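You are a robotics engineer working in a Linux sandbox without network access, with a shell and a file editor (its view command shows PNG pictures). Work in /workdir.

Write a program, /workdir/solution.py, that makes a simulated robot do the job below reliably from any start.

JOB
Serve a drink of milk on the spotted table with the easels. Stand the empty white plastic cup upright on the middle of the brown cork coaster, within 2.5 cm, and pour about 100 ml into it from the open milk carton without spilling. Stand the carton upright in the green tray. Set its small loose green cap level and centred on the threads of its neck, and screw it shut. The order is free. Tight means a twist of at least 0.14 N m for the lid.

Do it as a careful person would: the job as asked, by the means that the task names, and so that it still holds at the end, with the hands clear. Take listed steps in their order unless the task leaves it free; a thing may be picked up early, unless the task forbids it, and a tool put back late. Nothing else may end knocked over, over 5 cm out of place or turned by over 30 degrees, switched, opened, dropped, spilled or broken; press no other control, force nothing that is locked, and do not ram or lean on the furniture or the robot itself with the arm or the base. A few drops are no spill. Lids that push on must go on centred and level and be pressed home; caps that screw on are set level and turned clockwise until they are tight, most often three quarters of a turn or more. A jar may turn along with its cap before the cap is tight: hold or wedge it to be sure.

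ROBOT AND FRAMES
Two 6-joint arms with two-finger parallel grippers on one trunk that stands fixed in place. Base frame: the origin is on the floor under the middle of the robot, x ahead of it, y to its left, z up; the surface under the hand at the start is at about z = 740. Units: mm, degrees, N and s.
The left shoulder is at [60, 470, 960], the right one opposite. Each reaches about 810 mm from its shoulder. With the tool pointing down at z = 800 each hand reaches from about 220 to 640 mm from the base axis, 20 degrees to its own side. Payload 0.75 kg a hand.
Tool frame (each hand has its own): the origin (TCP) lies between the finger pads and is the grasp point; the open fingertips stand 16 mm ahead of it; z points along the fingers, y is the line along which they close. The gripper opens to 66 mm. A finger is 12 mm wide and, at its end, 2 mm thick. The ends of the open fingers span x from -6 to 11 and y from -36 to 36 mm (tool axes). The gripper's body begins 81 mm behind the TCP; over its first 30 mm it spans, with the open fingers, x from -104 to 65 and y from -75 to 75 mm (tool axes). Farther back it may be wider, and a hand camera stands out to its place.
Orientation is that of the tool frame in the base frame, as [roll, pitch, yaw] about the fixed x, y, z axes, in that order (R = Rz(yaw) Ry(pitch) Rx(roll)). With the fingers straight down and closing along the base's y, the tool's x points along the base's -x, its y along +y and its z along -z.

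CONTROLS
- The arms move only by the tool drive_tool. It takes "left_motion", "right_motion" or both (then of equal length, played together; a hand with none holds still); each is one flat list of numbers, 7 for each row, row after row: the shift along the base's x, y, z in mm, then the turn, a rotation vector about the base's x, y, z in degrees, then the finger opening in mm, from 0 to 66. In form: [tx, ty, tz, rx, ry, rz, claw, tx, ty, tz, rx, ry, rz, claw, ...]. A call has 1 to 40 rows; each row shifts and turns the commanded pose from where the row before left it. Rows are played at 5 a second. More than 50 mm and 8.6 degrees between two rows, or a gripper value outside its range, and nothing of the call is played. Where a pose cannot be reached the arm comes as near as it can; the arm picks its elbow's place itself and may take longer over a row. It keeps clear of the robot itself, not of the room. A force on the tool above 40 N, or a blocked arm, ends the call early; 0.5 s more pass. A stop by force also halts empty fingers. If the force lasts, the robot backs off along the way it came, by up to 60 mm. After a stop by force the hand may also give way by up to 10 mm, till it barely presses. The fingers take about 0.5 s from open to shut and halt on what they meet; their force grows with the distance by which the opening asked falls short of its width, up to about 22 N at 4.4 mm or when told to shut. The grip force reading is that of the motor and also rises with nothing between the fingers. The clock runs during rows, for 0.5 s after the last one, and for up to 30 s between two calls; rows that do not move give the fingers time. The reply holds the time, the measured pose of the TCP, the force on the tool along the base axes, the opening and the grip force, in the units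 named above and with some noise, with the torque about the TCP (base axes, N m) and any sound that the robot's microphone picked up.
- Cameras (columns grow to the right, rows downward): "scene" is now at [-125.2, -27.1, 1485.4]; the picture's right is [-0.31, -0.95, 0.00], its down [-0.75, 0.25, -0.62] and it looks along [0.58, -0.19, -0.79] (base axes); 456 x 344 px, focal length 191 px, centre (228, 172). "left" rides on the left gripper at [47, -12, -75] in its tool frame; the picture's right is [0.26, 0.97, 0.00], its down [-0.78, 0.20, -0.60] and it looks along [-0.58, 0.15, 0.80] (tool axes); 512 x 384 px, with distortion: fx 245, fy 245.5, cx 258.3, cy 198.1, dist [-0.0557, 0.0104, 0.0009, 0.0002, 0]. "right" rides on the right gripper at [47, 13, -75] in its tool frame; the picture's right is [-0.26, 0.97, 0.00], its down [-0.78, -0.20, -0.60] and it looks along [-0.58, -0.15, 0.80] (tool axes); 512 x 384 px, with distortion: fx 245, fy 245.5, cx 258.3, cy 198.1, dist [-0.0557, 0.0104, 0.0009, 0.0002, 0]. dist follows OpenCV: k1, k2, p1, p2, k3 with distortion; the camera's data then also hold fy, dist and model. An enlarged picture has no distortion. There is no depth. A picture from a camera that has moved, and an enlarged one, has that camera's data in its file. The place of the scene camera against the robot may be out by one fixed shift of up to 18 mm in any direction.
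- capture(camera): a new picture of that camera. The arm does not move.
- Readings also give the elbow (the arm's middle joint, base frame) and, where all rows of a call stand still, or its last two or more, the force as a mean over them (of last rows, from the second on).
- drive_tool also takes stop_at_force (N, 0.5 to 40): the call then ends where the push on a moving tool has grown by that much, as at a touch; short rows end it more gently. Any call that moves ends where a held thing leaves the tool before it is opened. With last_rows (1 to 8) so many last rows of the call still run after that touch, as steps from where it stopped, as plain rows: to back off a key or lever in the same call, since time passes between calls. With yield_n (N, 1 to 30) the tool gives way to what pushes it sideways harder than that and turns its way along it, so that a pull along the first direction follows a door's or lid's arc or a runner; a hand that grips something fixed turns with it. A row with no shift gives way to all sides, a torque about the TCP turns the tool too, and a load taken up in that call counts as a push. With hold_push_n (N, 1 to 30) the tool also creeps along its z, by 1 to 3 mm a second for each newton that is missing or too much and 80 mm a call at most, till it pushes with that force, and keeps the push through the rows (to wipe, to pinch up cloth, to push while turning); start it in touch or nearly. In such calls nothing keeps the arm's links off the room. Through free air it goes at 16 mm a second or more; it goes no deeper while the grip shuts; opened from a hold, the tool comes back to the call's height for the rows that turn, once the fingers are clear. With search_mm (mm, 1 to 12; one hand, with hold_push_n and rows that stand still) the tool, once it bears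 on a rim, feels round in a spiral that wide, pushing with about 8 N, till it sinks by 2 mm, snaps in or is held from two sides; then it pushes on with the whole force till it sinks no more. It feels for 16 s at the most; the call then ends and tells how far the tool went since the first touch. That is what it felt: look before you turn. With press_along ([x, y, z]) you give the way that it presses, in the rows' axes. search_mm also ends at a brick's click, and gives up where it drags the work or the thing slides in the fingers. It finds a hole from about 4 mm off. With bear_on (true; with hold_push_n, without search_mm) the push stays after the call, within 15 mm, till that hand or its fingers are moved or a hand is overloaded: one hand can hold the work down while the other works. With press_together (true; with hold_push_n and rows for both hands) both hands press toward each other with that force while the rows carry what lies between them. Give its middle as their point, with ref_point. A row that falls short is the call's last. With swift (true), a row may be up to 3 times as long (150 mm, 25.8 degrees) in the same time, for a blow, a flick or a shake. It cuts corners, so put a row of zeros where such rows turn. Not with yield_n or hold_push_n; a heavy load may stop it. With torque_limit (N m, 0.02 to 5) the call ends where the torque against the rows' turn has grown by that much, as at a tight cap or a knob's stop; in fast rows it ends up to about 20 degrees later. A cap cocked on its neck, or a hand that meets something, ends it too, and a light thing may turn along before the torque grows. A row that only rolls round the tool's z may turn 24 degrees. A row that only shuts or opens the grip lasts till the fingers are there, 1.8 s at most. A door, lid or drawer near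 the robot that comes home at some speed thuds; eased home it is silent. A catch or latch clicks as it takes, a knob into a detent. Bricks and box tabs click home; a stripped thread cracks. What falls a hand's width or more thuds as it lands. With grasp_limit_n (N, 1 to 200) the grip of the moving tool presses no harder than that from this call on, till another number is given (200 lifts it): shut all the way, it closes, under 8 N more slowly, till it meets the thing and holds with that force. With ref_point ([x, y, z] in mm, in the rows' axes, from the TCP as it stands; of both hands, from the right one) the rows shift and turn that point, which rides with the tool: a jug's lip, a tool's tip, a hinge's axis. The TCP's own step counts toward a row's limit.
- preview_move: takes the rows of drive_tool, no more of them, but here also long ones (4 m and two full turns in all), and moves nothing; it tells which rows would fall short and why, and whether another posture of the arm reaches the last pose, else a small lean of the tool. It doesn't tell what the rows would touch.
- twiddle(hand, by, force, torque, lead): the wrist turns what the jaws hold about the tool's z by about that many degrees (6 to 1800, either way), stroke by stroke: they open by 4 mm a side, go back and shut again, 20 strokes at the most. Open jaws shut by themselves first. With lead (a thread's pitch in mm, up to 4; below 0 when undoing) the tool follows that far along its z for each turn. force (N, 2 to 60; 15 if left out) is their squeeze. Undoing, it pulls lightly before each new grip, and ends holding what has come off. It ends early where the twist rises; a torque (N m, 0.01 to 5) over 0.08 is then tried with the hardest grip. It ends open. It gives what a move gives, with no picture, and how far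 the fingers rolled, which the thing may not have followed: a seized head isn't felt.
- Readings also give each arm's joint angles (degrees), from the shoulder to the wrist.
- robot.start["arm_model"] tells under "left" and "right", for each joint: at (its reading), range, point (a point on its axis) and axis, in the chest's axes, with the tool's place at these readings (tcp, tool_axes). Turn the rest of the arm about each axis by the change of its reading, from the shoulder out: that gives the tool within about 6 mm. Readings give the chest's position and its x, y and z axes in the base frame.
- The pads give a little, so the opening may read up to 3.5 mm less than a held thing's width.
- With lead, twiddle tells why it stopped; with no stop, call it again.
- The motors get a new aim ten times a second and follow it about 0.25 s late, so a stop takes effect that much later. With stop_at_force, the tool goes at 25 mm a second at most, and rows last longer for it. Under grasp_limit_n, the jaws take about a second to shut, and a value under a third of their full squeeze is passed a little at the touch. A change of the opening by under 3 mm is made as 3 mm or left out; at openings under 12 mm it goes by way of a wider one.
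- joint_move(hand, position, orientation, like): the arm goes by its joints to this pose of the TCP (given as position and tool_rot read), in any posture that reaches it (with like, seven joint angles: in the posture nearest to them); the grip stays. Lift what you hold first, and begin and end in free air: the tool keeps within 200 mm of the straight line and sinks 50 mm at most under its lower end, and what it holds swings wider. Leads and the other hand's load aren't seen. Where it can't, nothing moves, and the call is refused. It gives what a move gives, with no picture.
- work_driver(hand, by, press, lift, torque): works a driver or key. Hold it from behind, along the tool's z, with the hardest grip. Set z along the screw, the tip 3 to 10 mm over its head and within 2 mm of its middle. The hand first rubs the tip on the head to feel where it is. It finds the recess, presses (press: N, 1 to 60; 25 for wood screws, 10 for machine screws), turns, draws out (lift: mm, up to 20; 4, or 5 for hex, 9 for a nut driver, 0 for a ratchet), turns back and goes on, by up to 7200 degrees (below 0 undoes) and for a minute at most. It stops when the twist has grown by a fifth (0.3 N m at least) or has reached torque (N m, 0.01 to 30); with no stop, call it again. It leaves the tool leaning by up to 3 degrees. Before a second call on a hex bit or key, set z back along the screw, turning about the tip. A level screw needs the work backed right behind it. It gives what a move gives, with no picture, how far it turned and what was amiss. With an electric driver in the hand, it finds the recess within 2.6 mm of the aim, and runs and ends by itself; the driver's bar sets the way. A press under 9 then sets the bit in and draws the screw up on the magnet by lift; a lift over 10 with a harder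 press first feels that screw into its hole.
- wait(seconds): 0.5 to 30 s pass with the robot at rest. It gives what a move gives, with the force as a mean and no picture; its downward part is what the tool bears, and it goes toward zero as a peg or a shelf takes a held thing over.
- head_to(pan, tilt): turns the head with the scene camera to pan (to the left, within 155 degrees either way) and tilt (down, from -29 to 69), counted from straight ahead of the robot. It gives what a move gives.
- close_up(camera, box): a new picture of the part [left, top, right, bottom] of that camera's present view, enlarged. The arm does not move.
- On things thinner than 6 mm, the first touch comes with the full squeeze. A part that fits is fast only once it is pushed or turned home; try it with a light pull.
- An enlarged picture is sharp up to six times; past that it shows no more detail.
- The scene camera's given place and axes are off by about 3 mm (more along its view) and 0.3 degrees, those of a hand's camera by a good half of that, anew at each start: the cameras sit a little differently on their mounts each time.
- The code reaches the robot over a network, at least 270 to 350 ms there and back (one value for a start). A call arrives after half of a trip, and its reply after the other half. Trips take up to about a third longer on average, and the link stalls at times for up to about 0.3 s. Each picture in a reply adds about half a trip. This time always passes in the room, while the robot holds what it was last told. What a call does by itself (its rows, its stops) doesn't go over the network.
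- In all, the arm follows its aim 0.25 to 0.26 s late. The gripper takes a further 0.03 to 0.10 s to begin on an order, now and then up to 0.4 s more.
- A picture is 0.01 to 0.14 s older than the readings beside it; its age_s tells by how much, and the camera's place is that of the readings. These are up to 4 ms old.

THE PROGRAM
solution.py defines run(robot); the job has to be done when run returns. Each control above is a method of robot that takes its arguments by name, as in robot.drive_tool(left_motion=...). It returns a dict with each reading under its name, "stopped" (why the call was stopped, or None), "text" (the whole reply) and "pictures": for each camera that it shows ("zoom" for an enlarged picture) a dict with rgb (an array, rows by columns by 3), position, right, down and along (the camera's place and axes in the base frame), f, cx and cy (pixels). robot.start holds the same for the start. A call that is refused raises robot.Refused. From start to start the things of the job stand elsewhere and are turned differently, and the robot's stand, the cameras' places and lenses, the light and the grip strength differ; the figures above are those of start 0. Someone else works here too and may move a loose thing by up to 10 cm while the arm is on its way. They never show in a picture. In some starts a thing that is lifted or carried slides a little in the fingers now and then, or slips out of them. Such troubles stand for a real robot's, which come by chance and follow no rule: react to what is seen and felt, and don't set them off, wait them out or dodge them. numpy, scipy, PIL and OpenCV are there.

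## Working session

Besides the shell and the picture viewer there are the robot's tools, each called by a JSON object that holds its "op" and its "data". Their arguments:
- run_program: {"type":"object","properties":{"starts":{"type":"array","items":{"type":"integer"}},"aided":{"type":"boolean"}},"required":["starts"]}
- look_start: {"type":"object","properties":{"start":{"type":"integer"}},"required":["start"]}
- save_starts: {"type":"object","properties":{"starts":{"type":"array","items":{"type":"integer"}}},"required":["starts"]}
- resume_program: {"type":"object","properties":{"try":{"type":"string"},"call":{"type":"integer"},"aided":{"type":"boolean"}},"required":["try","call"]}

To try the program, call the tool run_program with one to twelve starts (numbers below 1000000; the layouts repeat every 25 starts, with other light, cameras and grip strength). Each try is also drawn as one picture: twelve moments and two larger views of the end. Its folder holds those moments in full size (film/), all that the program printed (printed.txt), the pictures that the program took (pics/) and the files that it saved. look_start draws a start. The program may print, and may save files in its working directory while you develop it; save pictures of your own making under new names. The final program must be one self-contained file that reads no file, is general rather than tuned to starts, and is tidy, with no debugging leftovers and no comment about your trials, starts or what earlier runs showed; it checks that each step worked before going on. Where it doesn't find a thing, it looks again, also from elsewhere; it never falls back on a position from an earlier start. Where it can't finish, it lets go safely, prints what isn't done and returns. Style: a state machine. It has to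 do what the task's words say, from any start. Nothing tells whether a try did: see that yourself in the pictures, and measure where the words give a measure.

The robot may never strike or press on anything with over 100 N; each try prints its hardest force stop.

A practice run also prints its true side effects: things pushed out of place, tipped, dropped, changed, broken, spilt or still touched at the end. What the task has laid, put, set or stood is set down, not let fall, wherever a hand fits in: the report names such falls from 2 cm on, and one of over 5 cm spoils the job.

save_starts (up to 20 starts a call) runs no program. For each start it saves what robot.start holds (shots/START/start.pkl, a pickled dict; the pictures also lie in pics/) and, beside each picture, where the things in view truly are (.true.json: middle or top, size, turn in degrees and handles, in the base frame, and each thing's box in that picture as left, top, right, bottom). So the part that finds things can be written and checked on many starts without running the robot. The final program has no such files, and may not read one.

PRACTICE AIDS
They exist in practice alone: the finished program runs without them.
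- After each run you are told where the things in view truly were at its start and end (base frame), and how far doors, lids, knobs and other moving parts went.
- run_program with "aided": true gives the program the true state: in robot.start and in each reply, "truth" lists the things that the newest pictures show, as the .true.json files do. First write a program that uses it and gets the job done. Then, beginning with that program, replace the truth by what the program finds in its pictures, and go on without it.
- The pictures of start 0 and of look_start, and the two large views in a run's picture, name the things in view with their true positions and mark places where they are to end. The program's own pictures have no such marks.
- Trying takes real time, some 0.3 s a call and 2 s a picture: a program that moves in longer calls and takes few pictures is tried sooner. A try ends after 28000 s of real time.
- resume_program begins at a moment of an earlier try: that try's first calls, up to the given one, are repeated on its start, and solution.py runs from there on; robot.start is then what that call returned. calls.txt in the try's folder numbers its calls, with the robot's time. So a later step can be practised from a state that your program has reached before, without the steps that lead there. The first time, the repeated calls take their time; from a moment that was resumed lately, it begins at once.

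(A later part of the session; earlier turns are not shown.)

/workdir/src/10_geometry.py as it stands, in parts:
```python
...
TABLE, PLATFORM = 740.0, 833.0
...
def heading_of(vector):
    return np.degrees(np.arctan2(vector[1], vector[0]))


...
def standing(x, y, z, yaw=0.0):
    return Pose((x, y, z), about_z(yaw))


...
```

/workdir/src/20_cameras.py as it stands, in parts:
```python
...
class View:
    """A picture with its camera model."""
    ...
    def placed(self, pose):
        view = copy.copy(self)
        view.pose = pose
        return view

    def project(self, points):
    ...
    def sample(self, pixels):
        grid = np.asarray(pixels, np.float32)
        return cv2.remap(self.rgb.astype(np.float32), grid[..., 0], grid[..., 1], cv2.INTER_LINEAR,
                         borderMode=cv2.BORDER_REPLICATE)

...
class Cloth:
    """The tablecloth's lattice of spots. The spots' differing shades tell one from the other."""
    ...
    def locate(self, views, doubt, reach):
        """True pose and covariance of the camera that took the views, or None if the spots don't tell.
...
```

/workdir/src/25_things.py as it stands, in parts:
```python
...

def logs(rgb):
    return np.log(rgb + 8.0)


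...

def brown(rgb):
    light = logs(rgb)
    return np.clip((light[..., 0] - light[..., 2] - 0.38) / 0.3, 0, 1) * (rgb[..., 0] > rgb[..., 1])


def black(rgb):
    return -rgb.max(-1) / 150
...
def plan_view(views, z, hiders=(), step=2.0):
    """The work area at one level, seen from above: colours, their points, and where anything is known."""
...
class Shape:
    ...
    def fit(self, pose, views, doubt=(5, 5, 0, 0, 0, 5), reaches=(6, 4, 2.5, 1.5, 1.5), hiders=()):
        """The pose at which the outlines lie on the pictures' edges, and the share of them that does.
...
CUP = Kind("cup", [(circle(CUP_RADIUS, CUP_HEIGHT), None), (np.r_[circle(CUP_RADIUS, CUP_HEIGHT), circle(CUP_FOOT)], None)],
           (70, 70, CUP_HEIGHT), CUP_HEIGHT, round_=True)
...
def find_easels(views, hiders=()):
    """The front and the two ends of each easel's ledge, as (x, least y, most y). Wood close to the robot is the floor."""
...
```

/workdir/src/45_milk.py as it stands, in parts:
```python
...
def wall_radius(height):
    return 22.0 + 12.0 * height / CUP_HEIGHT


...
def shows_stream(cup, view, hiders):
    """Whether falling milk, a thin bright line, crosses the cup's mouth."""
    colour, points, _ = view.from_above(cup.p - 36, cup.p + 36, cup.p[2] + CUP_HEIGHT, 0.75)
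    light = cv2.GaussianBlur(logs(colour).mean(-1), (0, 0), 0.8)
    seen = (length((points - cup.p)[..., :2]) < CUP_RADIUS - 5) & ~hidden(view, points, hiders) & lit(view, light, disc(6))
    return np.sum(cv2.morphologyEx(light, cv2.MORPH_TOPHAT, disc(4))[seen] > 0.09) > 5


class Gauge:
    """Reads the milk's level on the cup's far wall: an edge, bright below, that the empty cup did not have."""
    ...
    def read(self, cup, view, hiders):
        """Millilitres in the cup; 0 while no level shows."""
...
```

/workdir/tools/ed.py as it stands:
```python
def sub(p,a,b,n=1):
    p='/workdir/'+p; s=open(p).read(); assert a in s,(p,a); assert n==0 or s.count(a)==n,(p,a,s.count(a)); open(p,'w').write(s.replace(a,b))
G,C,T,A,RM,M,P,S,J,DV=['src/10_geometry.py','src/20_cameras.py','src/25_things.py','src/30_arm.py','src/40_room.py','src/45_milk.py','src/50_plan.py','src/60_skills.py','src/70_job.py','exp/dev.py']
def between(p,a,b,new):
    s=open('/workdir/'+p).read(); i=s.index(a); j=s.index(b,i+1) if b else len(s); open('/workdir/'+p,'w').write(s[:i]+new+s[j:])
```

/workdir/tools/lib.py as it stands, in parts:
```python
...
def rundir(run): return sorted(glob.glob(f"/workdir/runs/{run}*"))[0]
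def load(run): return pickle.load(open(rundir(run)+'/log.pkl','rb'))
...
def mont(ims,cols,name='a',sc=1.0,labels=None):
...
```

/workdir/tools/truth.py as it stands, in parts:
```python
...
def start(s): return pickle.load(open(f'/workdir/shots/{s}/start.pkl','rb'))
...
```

View /workdir/view/b.png

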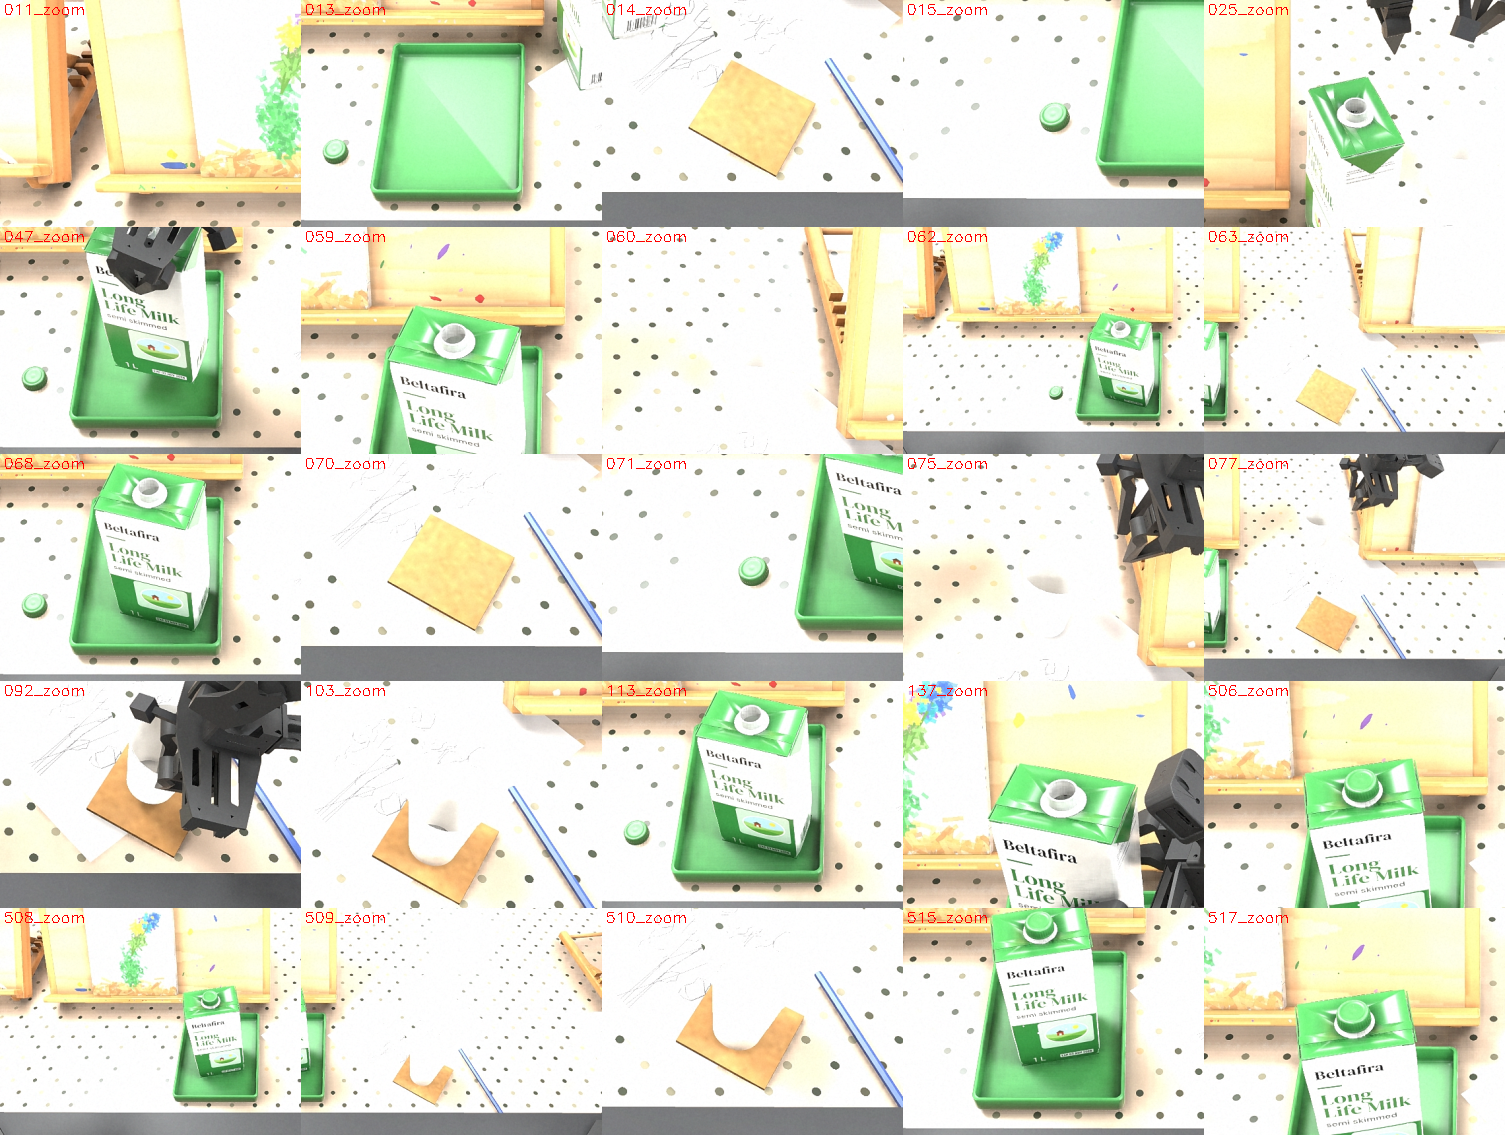

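View /workdir/view/a.png

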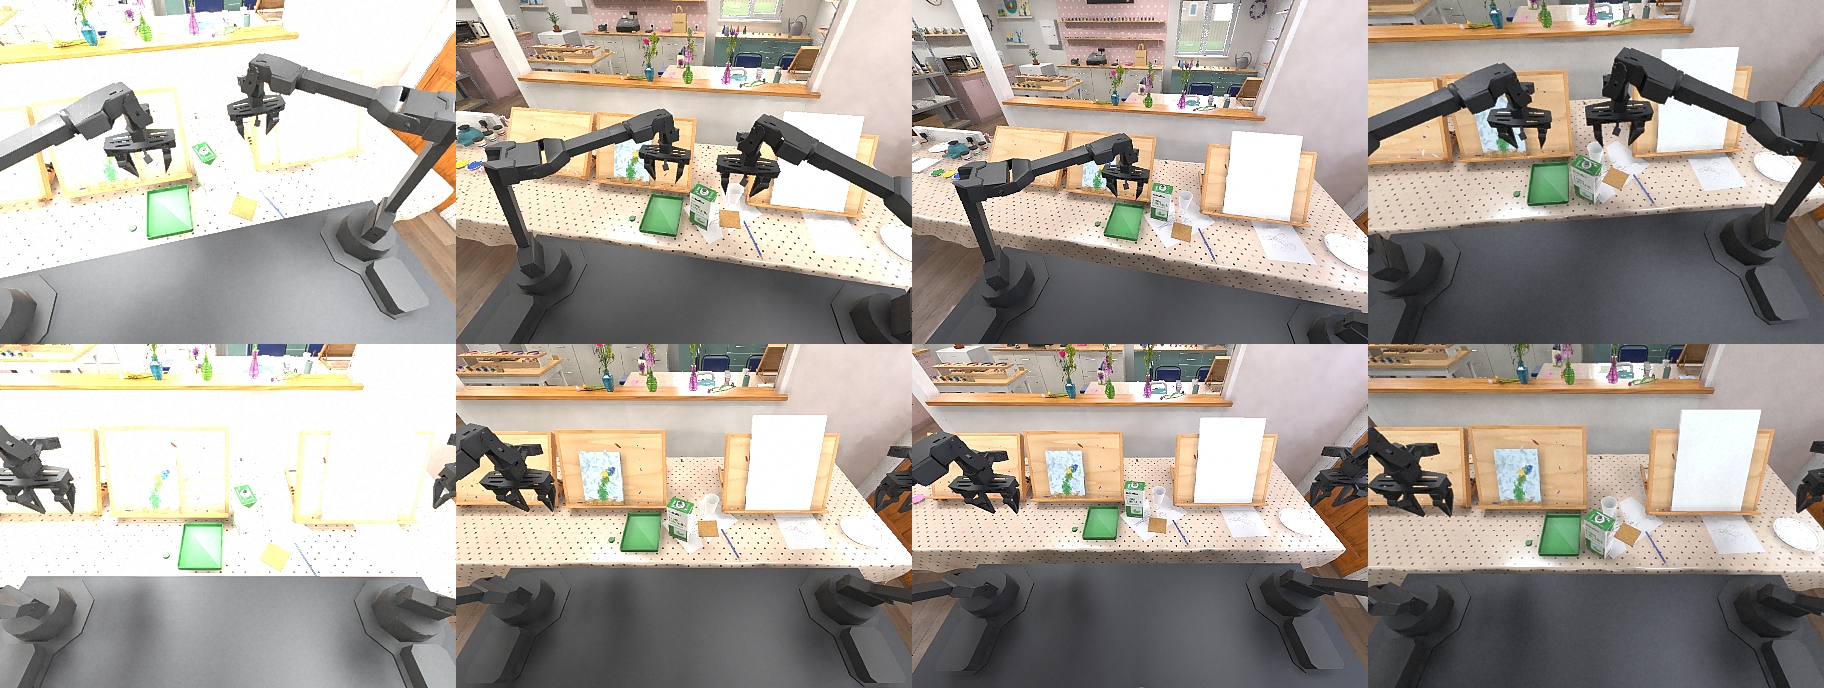

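{"op": "save_starts", "data": {"starts": [4000,4001,4002,4003,4004,4005,4006,4007,4008,4009,4010,4011,4012,4013,4014,4015,4016,4017,4018,4019]}}

```text
shots/4000: start.pkl, pics/000_scene.true.json, pics/000_right.true.json, pics/000_left.true.json
shots/4001: start.pkl, pics/000_scene.true.json, pics/000_right.true.json, pics/000_left.true.json
shots/4002: start.pkl, pics/000_scene.true.json, pics/000_right.true.json, pics/000_left.true.json
shots/4003: start.pkl, pics/000_scene.true.json, pics/000_right.true.json, pics/000_left.true.json
shots/4004: start.pkl, pics/000_scene.true.json, pics/000_right.true.json, pics/000_left.true.json
shots/4005: start.pkl, pics/000_scene.true.json, pics/000_right.true.json, pics/000_left.true.json
shots/4006: start.pkl, pics/000_scene.true.json, pics/000_right.true.json, pics/000_left.true.json
shots/4007: start.pkl, pics/000_scene.true.json, pics/000_right.true.json, pics/000_left.true.json
shots/4008: start.pkl, pics/000_scene.true.json, pics/000_right.true.json, pics/000_left.true.json
shots/4009: start.pkl, pics/000_scene.true.json, pics/000_right.true.json, pics/000_left.true.json
shots/4010: start.pkl, pics/000_scene.true.json, pics/000_right.true.json, pics/000_left.true.json
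shots/4011: start.pkl, pics/000_scene.true.json, pics/000_right.true.json, pics/000_left.true.json
shots/4012: start.pkl, pics/000_scene.true.json, pics/000_right.true.json, pics/000_left.true.json
shots/4013: start.pkl, pics/000_scene.true.json, pics/000_right.true.json, pics/000_left.true.json
shots/4014: start.pkl, pics/000_scene.true.json, pics/000_right.true.json, pics/000_left.true.json
shots/4015: start.pkl, pics/000_scene.true.json, pics/000_right.true.json, pics/000_left.true.json
shots/4016: start.pkl, pics/000_scene.true.json, pics/000_right.true.json, pics/000_left.true.json
shots/4017: start.pkl, pics/000_scene.true.json, pics/000_right.true.json, pics/000_left.true.json
shots/4018: start.pkl, pics/000_scene.true.json, pics/000_right.true.json, pics/000_left.true.json
shots/4019: start.pkl, pics/000_scene.true.json, pics/000_right.true.json, pics/000_left.true.json
```

```bash
cd /workdir && cat > tools/fin.py <<'E'
exec(open('/workdir/tools/lib.py').read())
def pic(run,n):
    f=sorted(glob.glob(f'{rundir(run)}/pics/{n:03d}_*.png'))[0]
    p=json.load(open(f[:-4]+'.json')); p['rgb']=cv2.imread(f)[...,::-1].copy(); return p
def scene_of(run):
    views=[View(pic(run,n)) for n in (6,7)]; c=Cloth(); pose=c.locate(views,1.0,17)[0]
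    return pose,[v.placed(pose) for v in views]
def zooms(run): return [int(f.split('/')[-1][:3]) for f in sorted(glob.glob(f'{rundir(run)}/pics/*_zoom.png'))]
def bright(rgb,gain): return np.clip(rgb.astype(float)*gain,0,255).astype('u1')
E
cat > /tmp/t.py <<'E'
exec(open('/workdir/tools/fin.py').read())
pose,views=scene_of('057_start3018')
print(find_easels(views))
colour,points,known=plan_view(views,TABLE+35)
for y in (-500,-420,200,300):
    j=np.argmin(abs(points[0,:,1]-y)); i0=np.argmin(abs(points[:,0,0]-(412 if y<0 else 440)))
    print(y,[tuple(int(c) for c in colour[i,j]) for i in range(i0-8,i0+20,2)])
pose2,views2=scene_of('057_start3017'); print(find_easels(views2))
c2,_,_=plan_view(views2,TABLE+35)
for y in (-450,300):
    j=np.argmin(abs(points[0,:,1]-y)); i0=np.argmin(abs(points[:,0,0]-(412 if y<0 else 440)))
    print(y,[tuple(int(c) for c in c2[i,j]) for i in range(i0-8,i0+20,2)])
mont([colour[::-1,::-1],255*brown(colour)[::-1,::-1],c2[::-1,::-1],255*brown(c2)[::-1,::-1]],2,sc=1.3)
E
python /tmp/t.py; ls shots | wc -l
```

```text
[]
-500 [(230, 208, 188), (209, 184, 165), (194, 172, 151), (184, 160, 142), (179, 157, 140), (173, 150, 136), (166, 150, 133), (153, 129, 107), (251, 233, 163), (253, 232, 152), (246, 230, 155), (243, 228, 161), (255, 245, 180), (255, 255, 233)]
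-420 [(225, 197, 173), (218, 194, 172), (214, 190, 170), (200, 177, 157), (198, 175, 155), (186, 161, 142), (196, 172, 153), (191, 165, 142), (242, 207, 143), (255, 236, 152), (253, 237, 150), (255, 252, 168), (253, 237, 166), (255, 253, 224)]
200 [(251, 224, 196), (241, 217, 193), (227, 205, 181), (213, 190, 164), (203, 179, 157), (197, 173, 152), (191, 171, 147), (190, 167, 147), (198, 168, 127), (255, 230, 147), (255, 236, 149), (251, 248, 181), (251, 235, 170), (252, 218, 139)]
300 [(249, 221, 193), (239, 214, 187), (220, 195, 170), (207, 182, 158), (197, 175, 152), (194, 173, 152), (189, 169, 147), (185, 163, 141), (195, 166, 126), (255, 226, 144), (254, 231, 138), (253, 249, 167), (254, 251, 170), (255, 244, 156)]
[(np.float64(420.0), np.float64(-520.0), np.float64(-228.0)), (np.float64(450.0), np.float64(34.0), np.float64(518.0))]
-450 [(125, 107, 93), (116, 102, 86), (106, 92, 78), (111, 96, 81), (104, 90, 76), (110, 95, 80), (136, 102, 73), (185, 127, 80), (184, 124, 81), (215, 159, 112), (164, 119, 77), (162, 131, 102), (177, 167, 158), (176, 169, 160)]
300 [(129, 114, 95), (127, 113, 94), (120, 104, 89), (113, 96, 82), (111, 97, 82), (108, 94, 80), (110, 90, 74), (169, 123, 77), (199, 139, 80), (185, 122, 65), (216, 158, 101), (181, 126, 73), (148, 104, 62), (140, 104, 64)]
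45
```

View /workdir/view/a.png

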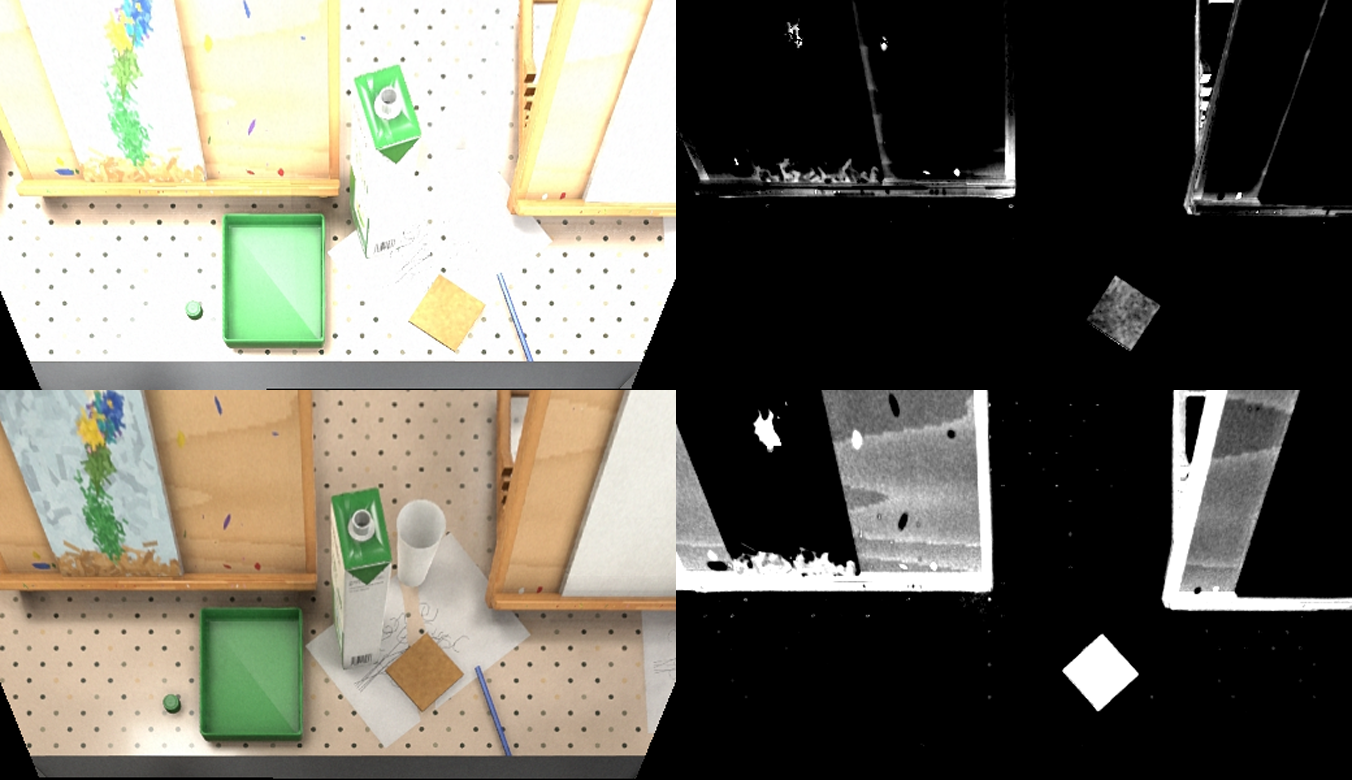

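```bash
cd /workdir && cat > /tmp/e.py <<'E'
exec(open('/workdir/tools/ed.py').read())
sub(T,'''def brown(rgb):
    light = logs(rgb)
    return np.clip((light[..., 0] - light[..., 2] - 0.38) / 0.3, 0, 1) * (rgb[..., 0] > rgb[..., 1])
''','''def brown(rgb):
    """Where the picture's red is burnt out, green and blue tell how much of it there is."""
    red, middle, blue = np.moveaxis(logs(rgb), -1, 0)
    red = np.maximum(red, (1.8 * middle - 0.8 * blue) * (rgb[..., 0] > BURNT))
    return np.clip((red - blue - 0.38) / 0.3, 0, 1) * (red > middle)
''')
sub(T,'''def logs(rgb):''','''BURNT = 243


def logs(rgb):''')
E
python /tmp/e.py; cat > /tmp/t.py <<'E'
exec(open('/workdir/tools/fin.py').read())
import os
for d in sorted(glob.glob('/workdir/shots/*')):
    s=pickle.load(open(d+'/start.pkl','rb'))
    r=[(round(float(np.mean(p['rgb'].min(-1)>245)),2),int(np.percentile(p['rgb'][...,1],75))) for p in s['pictures'].values()]
    if max(x[0] for x in r)>0.08 or min(x[1] for x in r)<110: print(d[-5:],list(s['pictures']),r)
runs=[os.path.basename(d) for d in sorted(glob.glob('/workdir/runs/05[57]_start*'))]+['047_start154','047_start137']
for run in runs:
    pose,views=scene_of(run); out=[]
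    for gain in (1,1.5,1.9,2.3) if '3018' not in run else (1,1.15):
        vs=[copy.copy(v) for v in views]
        for v in vs: v.rgb=bright(v.rgb,gain)
        out.append(' '.join(f'{x:.0f}:{a:.0f}..{b:.0f}' for x,a,b in find_easels(vs)))
    print(run[9:],' | '.join(out))
E
python /tmp/t.py
```

```text
/4010 ['scene', 'right', 'left'] [(0.05, 189), (0.09, 226), (0.01, 201)]
/4013 ['scene', 'right', 'left'] [(0.0, 163), (0.09, 212), (0.0, 161)]
2000 420:-520..-326 452:-72..426 732:400..518 | 420:-520..-326 450:-72..426 604:360..518 | 420:-520..-326 450:-72..426 558:348..518 | 420:-520..-326 450:-72..424 558:432..518
2002 430:-520..-262 460:-2..496 | 430:-520..-262 460:-2..496 | 432:-520..-262 460:0..494 | 444:-412..-262 460:2..492
2003 472:-520..-326 502:-72..426 | 472:-520..-326 502:-72..426 656:360..518 | 472:-520..-330 502:-72..424 656:448..518 | 478:-520..-422 488:-482..-326 502:-72..422
2005 384:-520..-314 414:-58..438 632:400..518 | 384:-520..-314 414:-58..438 560:376..518 | 384:-520..-314 414:-58..438 560:376..518 | 384:-520..-320 414:-56..436
2007 426:-520..-328 456:-74..422 628:366..518 | 426:-520..-328 456:-72..422 608:360..518 | 426:-520..-328 456:-72..422 608:448..518 | 432:-520..-444 456:-70..354
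2009 542:-520..-222 572:36..518 | 542:-520..-222 572:36..518 | 550:-520..-222 572:36..518 | 572:72..256 580:154..440
2010 424:-520..-230 454:32..518 | 424:-520..-230 454:32..518 | 424:-520..-230 454:32..518 | 424:-520..-234 454:32..518
2011 470:-520..-316 500:-60..438 716:392..518 | 470:-520..-316 500:-62..438 648:372..518 | 470:-520..-316 500:-62..438 646:370..518 | 470:-520..-316 500:-62..434 626:450..518
2013 424:-520..-324 452:-70..428 688:390..518 | 424:-520..-324 452:-70..428 604:364..518 | 424:-520..-324 452:-72..426 602:364..518 | 424:-520..-326 452:-72..424 600:450..518
2015 578:-520..-228 606:34..518 | 578:-520..-228 606:34..518 | 578:-520..-228 606:36..518 | 616:168..432
2022 440:-520..-320 470:-64..432 642:376..518 | 440:-520..-320 470:-64..432 620:368..518 | 440:-520..-324 470:-76..430 | 476:-60..366
2023 474:-520..-230 504:32..518 | 474:-520..-230 504:30..518 | 474:-520..-230 504:30..518 | 474:-520..-232 504:30..518
3001 470:-520..-218 502:46..518 | 470:-520..-218 502:46..518 | 474:-502..-222 502:46..518 | 528:262..416
3004 490:-520..-182 518:82..518 | 488:-520..-182 518:84..518 | 494:-458..-304 518:84..518 | 526:242..418
3006 430:-520..-330 462:-74..422 632:366..518 | 430:-520..-330 462:-74..422 616:360..518 | 430:-520..-330 462:-74..422 616:446..518 | 430:-520..-336 462:-72..420 616:448..518
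3008 534:-520..-266 564:-6..490 | 534:-520..-266 564:-6..490 | 534:-520..-268 564:-6..488 | 590:208..394
3012 536:-520..-184 564:78..518 | 536:-520..-184 564:78..518 | 536:-520..-184 564:78..518 | 536:-520..-184 564:78..518
3014 388:-520..-274 418:-12..484 | 388:-520..-274 418:-12..484 | 388:-520..-274 418:-12..484 | 388:-520..-274 418:-12..482
3016 538:-520..-180 566:108..518 | 538:-520..-180 566:108..518 | 538:-520..-180 566:108..518 | 538:-520..-182 566:108..518
3017 420:-520..-228 450:34..518 | 420:-520..-228 450:34..518 | 420:-520..-232 450:34..518 | 450:34..444
3018 428:-520..-262 458:0..492 | 432:-520..-370 462:132..400
3019 472:-520..-264 500:-6..494 | 470:-520..-264 500:-6..494 | 470:-520..-264 500:-8..492 | 470:-520..-266 500:-6..490
3020 434:-520..-310 464:-50..444 | 434:-520..-308 464:-50..444 614:390..518 | 434:-520..-308 464:-50..444 | 434:-520..-380 470:-50..382
3021 424:-520..-310 454:-50..444 682:412..518 | 424:-520..-308 454:-52..444 602:384..518 | 424:-520..-310 454:-50..442 | 428:-520..-316 454:-50..442
154 490:-520..-180 520:84..518 | 492:-520..-182 520:84..518 | 526:88..484 | 
137 544:-520..-180 572:84..518 | 546:-520..-180 572:84..518 | 548:-458..-312 578:88..484 | 
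```

```bash
cd /workdir && cat > /tmp/g.py <<'E'
exec(open('/workdir/tools/fin.py').read())
def pour_zooms(run):
    """numbers of the pour's zooms: a zoom followed by a right picture, many in a row"""
    import os
    d=rundir(run); z=[n for n in zooms(run) if os.path.exists(f'{d}/pics/{n+1:03d}_right.png') or os.path.exists(f'{d}/pics/{n+2:03d}_right.png')]
    best=[];cur=[]
    for n in z:
        cur=cur+[n] if cur and n-cur[-1]<=4 else [n]
        if len(cur)>len(best): best=cur
    return best
if __name__=='__main__':
  for run,c in (('057_start3018',(297,-182)),('057_start3008',(376,-199))):
    pose,_=scene_of(run); Z=pour_zooms(run); print(Z[0],Z[-1],len(Z))
    V=[View(pic(run,n)).placed(pose) for n in Z]
    cup,sh=max((CUP.fit(standing(c[0]+dx,c[1]+dy,744),[V[1]]) for dx in (-10,0,10) for dy in (-10,0,10)),key=lambda f:f[1]); print(cup.p,sh)
    g=Gauge(cup,V[0],[]); 
    print([(n,round(g.read(cup,v,[])),int(shows_stream(cup,v,[]))) for n,v in zip(Z,V)][15:70])
    H=np.arange(80,2,-0.5); ims=[];lab=[]
    ang=np.radians(heading_of(cup.p-pose.p)+np.linspace(-90,90,91)); r=wall_radius(H)[:,None]
    wall=cup.p+np.stack([r*np.cos(ang),r*np.sin(ang),H[:,None]+0*ang],-1)
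    idx=[0]+list(range(24,52,2)) if '3018' in run else [0]+list(range(len(Z)-28,len(Z),2))
    for i in idx:
        im=V[i].sample(V[i].project(wall))[:,::-1]; ims.append((im-(170 if '3018' in run else 60))*(3 if '3018' in run else 1.6)); lab.append(Z[i])
    mont(ims,15,name='a' if '3018' in run else 'b',labels=lab,sc=1.25)
  a,b=cv2.imread('/workdir/view/a.png'),cv2.imread('/workdir/view/b.png'); cv2.imwrite('/workdir/view/a.png',np.vstack([a,b]))
E
python /tmp/g.py
```

```text
144 419 88
[ 294.53 -173.    744.  ] 0.85
[(192, 0, 0), (196, 0, 0), (199, 0, 0), (202, 0, 0), (205, 0, 0), (208, 0, 0), (212, 0, 0), (215, 0, 0), (218, 0, 0), (221, 0, 0), (224, 0, 0), (227, 0, 0), (231, 0, 0), (234, 0, 1), (237, 8, 1), (240, 11, 0), (243, 18, 0), (246, 27, 1), (250, 26, 0), (253, 33, 0), (256, 44, 0), (259, 47, 0), (262, 57, 0), (265, 58, 0), (268, 64, 1), (272, 69, 0), (275, 68, 0), (278, 73, 0), (281, 0, 0), (284, 79, 0), (287, 0, 0), (291, 0, 0), (294, 0, 0), (297, 0, 0), (300, 0, 0), (303, 0, 0), (306, 0, 0), (309, 0, 0), (312, 0, 0), (316, 0, 0), (319, 0, 1), (322, 0, 0), (325, 0, 0), (328, 0, 0), (331, 0, 1), (335, 0, 0), (338, 0, 0), (341, 0, 0), (344, 0, 0), (347, 0, 0), (350, 0, 1), (353, 0, 0), (357, 0, 0), (360, 0, 0), (363, 0, 0)]
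128 350 71
[ 380.4  -193.56  744.  ] 0.9615384615384616
[(177, 0, 0), (180, 0, 0), (183, 0, 0), (186, 0, 0), (189, 0, 0), (193, 0, 0), (196, 0, 0), (199, 0, 0), (202, 0, 0), (205, 0, 0), (208, 0, 1), (212, 0, 1), (215, 0, 1), (218, 0, 1), (221, 0, 1), (224, 0, 1), (228, 0, 1), (231, 0, 1), (234, 0, 1), (237, 18, 1), (240, 0, 1), (243, 19, 1), (247, 24, 1), (250, 27, 1), (253, 32, 1), (256, 35, 1), (259, 40, 1), (262, 43, 1), (266, 48, 1), (269, 52, 1), (272, 54, 1), (275, 59, 0), (278, 61, 1), (281, 63, 0), (284, 66, 1), (288, 70, 1), (291, 74, 1), (294, 76, 1), (297, 76, 1), (300, 79, 1), (303, 93, 1), (307, 90, 1), (310, 83, 1), (313, 86, 1), (316, 101, 1), (319, 101, 1), (322, 94, 1), (325, 97, 1), (328, 97, 1), (332, 97, 1), (335, 101, 1), (338, 102, 1), (341, 103, 1), (344, 112, 0), (347, 113, 0)]
```

View /workdir/view/a.png

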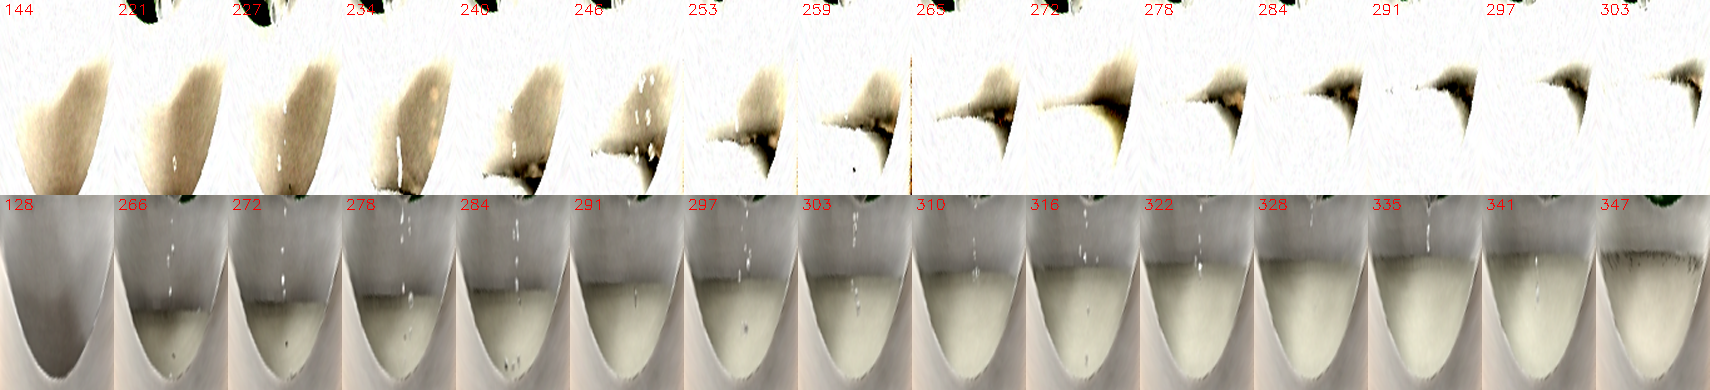

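```bash
cd /workdir; cat src/45_milk.py; cat /tmp/g.py; cat tools/fin.py
```

```text
# ---------------------------------------------------------------- the milk in the cup

def wall_radius(height):
    return 22.0 + 12.0 * height / CUP_HEIGHT


def volume_at(level):
    """Millilitres that fill the cup to a height above its foot."""
    floor = 2.0
    low, high = wall_radius(floor), wall_radius(level)
    return np.pi / 3000 * max(level - floor, 0) * (low ** 2 + low * high + high ** 2)


def far_wall(cup, eye, heights):
    """Points on the part of the inner wall that faces the eye, in rows of equal height."""
    angles = np.radians(heading_of(cup.p - eye) + np.linspace(-40, 40, 41))
    radii = wall_radius(heights)[:, None]
    return cup.p + np.stack([radii * np.cos(angles), radii * np.sin(angles), heights[:, None] + 0 * angles], -1)


def lit(view, light, margin):
    """Where a map of brightness stays clear of the black hand."""
    return ndimage.binary_erosion(light > logs(np.percentile(view.rgb, 90) / 3), margin, border_value=1)


def shows_stream(cup, view, hiders):
    """Whether falling milk, a thin bright line, crosses the cup's mouth."""
    colour, points, _ = view.from_above(cup.p - 36, cup.p + 36, cup.p[2] + CUP_HEIGHT, 0.75)
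    light = cv2.GaussianBlur(logs(colour).mean(-1), (0, 0), 0.8)
    seen = (length((points - cup.p)[..., :2]) < CUP_RADIUS - 5) & ~hidden(view, points, hiders) & lit(view, light, disc(6))
    return np.sum(cv2.morphologyEx(light, cv2.MORPH_TOPHAT, disc(4))[seen] > 0.09) > 5


class Gauge:
    """Reads the milk's level on the cup's far wall: an edge, bright below, that the empty cup did not have."""

    HEIGHTS = np.arange(76, 2, -0.5)

    def __init__(self, cup, view, hiders):
        self.empty, self.seen = self.unroll(cup, view, hiders)

    def unroll(self, cup, view, hiders):
        """The wall's brightness by height and angle, and where it is in sight."""
        eye = view.pose.p
        wall = far_wall(cup, eye, self.HEIGHTS)
        pixels = view.project(wall)
        at_rim = view.on_level(pixels, cup.p[2] + CUP_HEIGHT)
        light = logs(view.sample(pixels)).mean(-1)
        seen = (length((at_rim - cup.p)[..., :2]) < CUP_RADIUS - 2.5) & ~hidden(view, wall, hiders) & lit(view, light, np.ones((5, 3)))
        return cv2.GaussianBlur(light, (0, 0), 1.5), seen

    def read(self, cup, view, hiders):
        """Millilitres in the cup; 0 while no level shows."""
        light, seen = self.unroll(cup, view, hiders)
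        rise = light[6:] - light[:-6] - np.maximum(self.empty[6:] - self.empty[:-6], 0) * (self.seen[6:] & self.seen[:-6])
        rise = np.ma.masked_array(rise, ~(seen[6:] & seen[:-6]))
        edge = np.where(rise.count(1) >= 10, np.ma.median(rise, 1).filled(0), 0)
        row = np.argmax(edge)
        return volume_at(self.HEIGHTS[row + 3]) if edge[row] > 0.07 else 0.0
exec(open('/workdir/tools/fin.py').read())
def pour_zooms(run):
    """numbers of the pour's zooms: a zoom followed by a right picture, many in a row"""
    import os
    d=rundir(run); z=[n for n in zooms(run) if os.path.exists(f'{d}/pics/{n+1:03d}_right.png') or os.path.exists(f'{d}/pics/{n+2:03d}_right.png')]
    best=[];cur=[]
    for n in z:
        cur=cur+[n] if cur and n-cur[-1]<=4 else [n]
        if len(cur)>len(best): best=cur
    return best
if __name__=='__main__':
  for run,c in (('057_start3018',(297,-182)),('057_start3008',(376,-199))):
    pose,_=scene_of(run); Z=pour_zooms(run); print(Z[0],Z[-1],len(Z))
    V=[View(pic(run,n)).placed(pose) for n in Z]
    cup,sh=max((CUP.fit(standing(c[0]+dx,c[1]+dy,744),[V[1]]) for dx in (-10,0,10) for dy in (-10,0,10)),key=lambda f:f[1]); print(cup.p,sh)
    g=Gauge(cup,V[0],[]); 
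    print([(n,round(g.read(cup,v,[])),int(shows_stream(cup,v,[]))) for n,v in zip(Z,V)][15:70])
    H=np.arange(80,2,-0.5); ims=[];lab=[]
    ang=np.radians(heading_of(cup.p-pose.p)+np.linspace(-90,90,91)); r=wall_radius(H)[:,None]
    wall=cup.p+np.stack([r*np.cos(ang),r*np.sin(ang),H[:,None]+0*ang],-1)
    idx=[0]+list(range(24,52,2)) if '3018' in run else [0]+list(range(len(Z)-28,len(Z),2))
    for i in idx:
        im=V[i].sample(V[i].project(wall))[:,::-1]; ims.append((im-(170 if '3018' in run else 60))*(3 if '3018' in run else 1.6)); lab.append(Z[i])
    mont(ims,15,name='a' if '3018' in run else 'b',labels=lab,sc=1.25)
  a,b=cv2.imread('/workdir/view/a.png'),cv2.imread('/workdir/view/b.png'); cv2.imwrite('/workdir/view/a.png',np.vstack([a,b]))
exec(open('/workdir/tools/lib.py').read())
def pic(run,n):
    f=sorted(glob.glob(f'{rundir(run)}/pics/{n:03d}_*.png'))[0]
    p=json.load(open(f[:-4]+'.json')); p['rgb']=cv2.imread(f)[...,::-1].copy(); return p
def scene_of(run):
    views=[View(pic(run,n)) for n in (6,7)]; c=Cloth(); pose=c.locate(views,1.0,17)[0]
    return pose,[v.placed(pose) for v in views]
def zooms(run): return [int(f.split('/')[-1][:3]) for f in sorted(glob.glob(f'{rundir(run)}/pics/*_zoom.png'))]
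def bright(rgb,gain): return np.clip(rgb.astype(float)*gain,0,255).astype('u1')
```

```bash
cd /workdir; grep -n "def " src/70_job.py; sed -n '/def fill/,/def tilt_to/p' src/70_job.py; sed -n '/def tilt_to/,/^    def [a-z_]*(self.*):$/p' src/70_job.py | head -80
```

```text
11:    def __init__(self, robot):
17:    def work(self):
29:    def off_centre(self):
32:    def holding(self, kind):
35:    def supported(self, arm):
41:    def begin(self):
71:    def survey(self):
81:    def find_cap_on_neck(self):
91:    def choose(self):
118:    def put_carton_down(self):
121:    def recover(self):
134:    def stage_carton(self):
147:    def store_carton(self):
153:    def move_carton(self, move):
158:    def free_places(self, load, goal=None):
165:    def set_carton(self):
175:    def cup_goals(self, cup):
178:    def plan_cup(self):
182:    def take_cup(self):
191:    def set_cup(self):
201:    def take_carton(self):
215:    def capping_prospect(self, pick):
221:    def pour(self):
243:    def watch_cup(self, view, least):
250:    def tilt_to(self, pour, tilt, speed=0.4):
268:    def fill(self, pour):
297:    def stand_carton(self):
315:    def take_cap(self):
329:    def measure_cap(self):
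340:    def seat_cap(self):
357:    def regrip_cap(self):
368:    def screw_cap(self):
393:    def let_go(self):
401:    def wind_up(self):
420:def run(robot):
    def fill(self, pour):
        """Tilts on by steps up to the mark, and reads the level again at rest: under the stream it swells.

        Once milk runs, the steps are small enough for a thin stream: a thick one shakes the light cup.
        """
        tilt, step, flow = FIRST_TILT, 0.0, 0.0
        self.milk = self.tilt_to(pour, READY_TILT) or self.milk
        for _ in range(260):
            since = self.right.time
            seen = self.tilt_to(pour, tilt)
            span = self.right.time - since
            if self.milk:
                surprise = np.clip(seen - self.milk - flow * span, -10, 20) if seen else 0.0
                self.milk, flow = self.milk + flow * span + 0.7 * surprise, max(flow + 0.3 * surprise / span, 0)
            else:
                self.milk, flow = seen, 8 * step * (seen > 0)
            dry = tilt >= LAST_TILT and flow < 0.5
            if self.milk + span / 2 * flow > self.DRINK + self.SWELL or dry:
                levels = [self.tilt_to(pour, tilt - back, speed=1.0) for back in (14, 11, 8)]
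                self.milk = np.median([level for level in levels if level] or seen)
                self.served = self.milk > self.ENOUGH or dry
                if self.served:
                    return
            else:
                running = flow > 0.7 or self.right.time - self.streamed_at < 2.5 * span
                step = 0.15 if running else 0.9 if tilt < LEVEL_TILT else 0.4
                tilt = min(tilt + step, LAST_TILT)
        raise Trouble("the cup does not fill")

    def stand_carton(self):
        arm = self.right
        if self.left.load:
            self.carry_to(self.left, waiting_places(self.at[TRAY]))
        self.find(TRAY)
        plan = plan_standing(self.room, self.arms, self.at[TRAY], arm.q, arm.load.grasp, arm.load.hold, self.other(arm))
        if plan is None:
            return self.put_carton_down()
        self.carry(arm, plan[1])
        self.still_there(TRAY)
        self.set_down(arm, plan[2])
        if not self.find(CARTON):
            self.release(arm)
            raise Trouble("the carton does not stand as it should")
        return self.choose

    # ---- the cap

    def take_cap(self):
        """Takes the cap where it sits on the neck, or from the table before the carton crowds it."""
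        if not self.seated and not self.find(CAP):
            raise Trouble("the cap is not to be seen")
        picks = plan_picks(self.room, [self.left], self.at[CAP], CAP_GRASPS)
        if self.seated:
            plan = best_of((pick.merit, pick) for pick in picks)
        else:
            plan = plan_move(self.room, picks, lambda _: waiting_places(self.at[TRAY])[::2], self.other(self.left))
        if plan is None:
            raise Trouble("no way to take the cap")
        self.take(plan[1])
        return self.choose

    def measure_cap(self):
        """Sees cap and neck from two sides; returns the shift that would lay the cap's rim on the neck's."""
        arm = self.left
        views = [self.sight(arm), self.zoom_on(CARTON, self.at[CARTON].shifted(20 * UP))]
        cap, share = CAP.fit(arm.carried, views, (4, 4, 4, 0.5, 0.5, 0))
        carton, carton_share = CARTON.fit(self.at[CARTON], views, (4, 4, 4, 1, 1, 2), hiders=[CAP.corners(cap)])
        if share < 0.3 or carton_share < 0.3:
            raise Trouble("cap and neck are not both to be seen")
        arm.load, self.at[CARTON] = arm.load._replace(hold=cap.inverse() @ arm.pose), carton
        return carton.apply(NECK_TOP * UP) - cap.p

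    def seat_cap(self):
        """Lays the cap on the threads: it has to come to rest below the neck's rim."""
        arm = self.left
        self.find(CARTON)
        self.carry_to(arm, over_neck(self.at[CARTON]))
        level = aimed((0, 0, 0), arm.carried.yaw, 90).R
        for _ in range(4):
            for height in (12, 4):
                arm.go(Pose(self.measure_cap() + arm.pose.p + height * UP, level), speed=0.3, within=0.8)
            arm.lower(9, 3.0)
            miss = self.measure_cap()
            if miss[2] > 2.5 and length(miss[:2]) < 3:
                self.seated, self.turned = True, 0.0
                return self.screw_cap
            arm.go(arm.pose.shifted(14 * UP), speed=0.3)
        raise Trouble("the cap does not go onto the threads")

    def regrip_cap(self):
        """Takes the seated cap anew, at the full depth and with the wrist turned back."""
        arm = self.left
        arm.relax()
        arm.grip(arm.load.grasp.opening - 6)
        arm.roll(min(arm.read_q[5] - 90, 0))
        if arm.slide > 1.5:
            arm.go(arm.pose.shifted(-arm.slide * UP), speed=0.2, within=0.8)
            arm.load = arm.load._replace(hold=arm.load.grasp.tool)
        arm.grip(0, arm.load.grasp.force)

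    def screw_cap(self):
        """Turns the cap until its twist says tight twice running. One that binds at once is cocked, and is set anew."""
        arm, twists = self.left, [0.0, 0.0]
        self.at.pop(CAP, None)
        while min(twists[-2:]) < self.TIGHT and twists[-1] < 1.7 * self.TIGHT:
            if self.turned > 900 or not arm.holds:
                self.seated = False
                raise Trouble("the cap does not get tight")
            travel = arm.read_q[5] - arm.chain.low[5] - 12
            if travel < 10 or arm.slipping:
                self.regrip_cap()
            else:
                step = min(travel, 45 if self.turned < 180 and twists[-1] < 0.1 else 12 if twists[-1] < 0.18 else 7)
                arm.roll(step)
                self.turned += step
                twists.append(arm.twist)
        if self.turned < 130:
            arm.roll(-self.turned - 30)
            self.seated = False
            raise Trouble("the cap is cocked")
        self.shut = True
        return self.let_go

    # ---- the end

    def let_go(self):
        for arm in self.arms[::-1]:
            if arm.load and self.supported(arm):
                arm.relax()
                self.release(arm)
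        self.goal = None
        return self.survey

    def wind_up(self):
        """Puts down what is still held, and tells what is not done."""
        for arm in sorted(self.arms, key=lambda arm: arm.holds and not self.supported(arm)):
            try:
                if arm.holds and not self.supported(arm):
                    self.set_down(arm, self.carry_to(arm, self.free_places(arm.load)))
                self.release(arm)
                self.hover(arm, self.PARKING[arm.side])
            except Exception as trouble:
                print(f"the {arm.side} hand could not be freed: {trouble}")
        known = self.at.keys()
        done = {"the cup is not on the coaster": {CUP, COASTER} <= known and self.off_centre() < self.ON_COASTER,
                f"the cup holds only {self.milk:.0f} ml": self.milk > self.ENOUGH,
                "the carton is not in the tray": {CARTON, TRAY} <= known and in_tray(self.at[TRAY], self.at[CARTON]),
                "the cap is not screwed on": self.shut}
        missing = [words for words, true in done.items() if not true]
        print("Not done: " + "; ".join(missing) if missing else f"Done: {self.milk:.0f} ml served, carton shut and in the tray.")


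def run(robot):
    Job(robot).work()
    def tilt_to(self, pour, tilt, speed=0.4):
        """Tilts the carton over the cup and looks: where the cup is, how the carton lies in the hand, and what the milk does."""
        arm = self.right
        same_view = abs(tilt - arm.carried.tilt) < 4
        arm.go(spout(self.at[CUP], pour, tilt) @ arm.load.hold, speed=speed)
        view = self.zoom(self.at[CUP].p + 95 * UP, 66)
        self.watch_cup(view, max(0.68 * self.cup_share * same_view, 0.25) * (tilt > READY_TILT))
        self.check_load(arm)
        self.check_carton(arm, view)
        cup, carton = self.at[CUP], arm.carried
        neck = carton.apply(np.r_[circle(20, CARTON_TOP - 2), circle(16, NECK_TOP + 4)])
        if shows_stream(cup, view, [CARTON.corners(carton, 6), neck, *arm.hulls()]):
            self.streamed_at = arm.time
        hiders = [CARTON.corners(carton, 3), *arm.hulls()]
        if tilt <= READY_TILT and not self.milk:
            self.gauge = Gauge(cup, view, hiders)
        return self.gauge.read(cup, view, hiders)

    def fill(self, pour):
```

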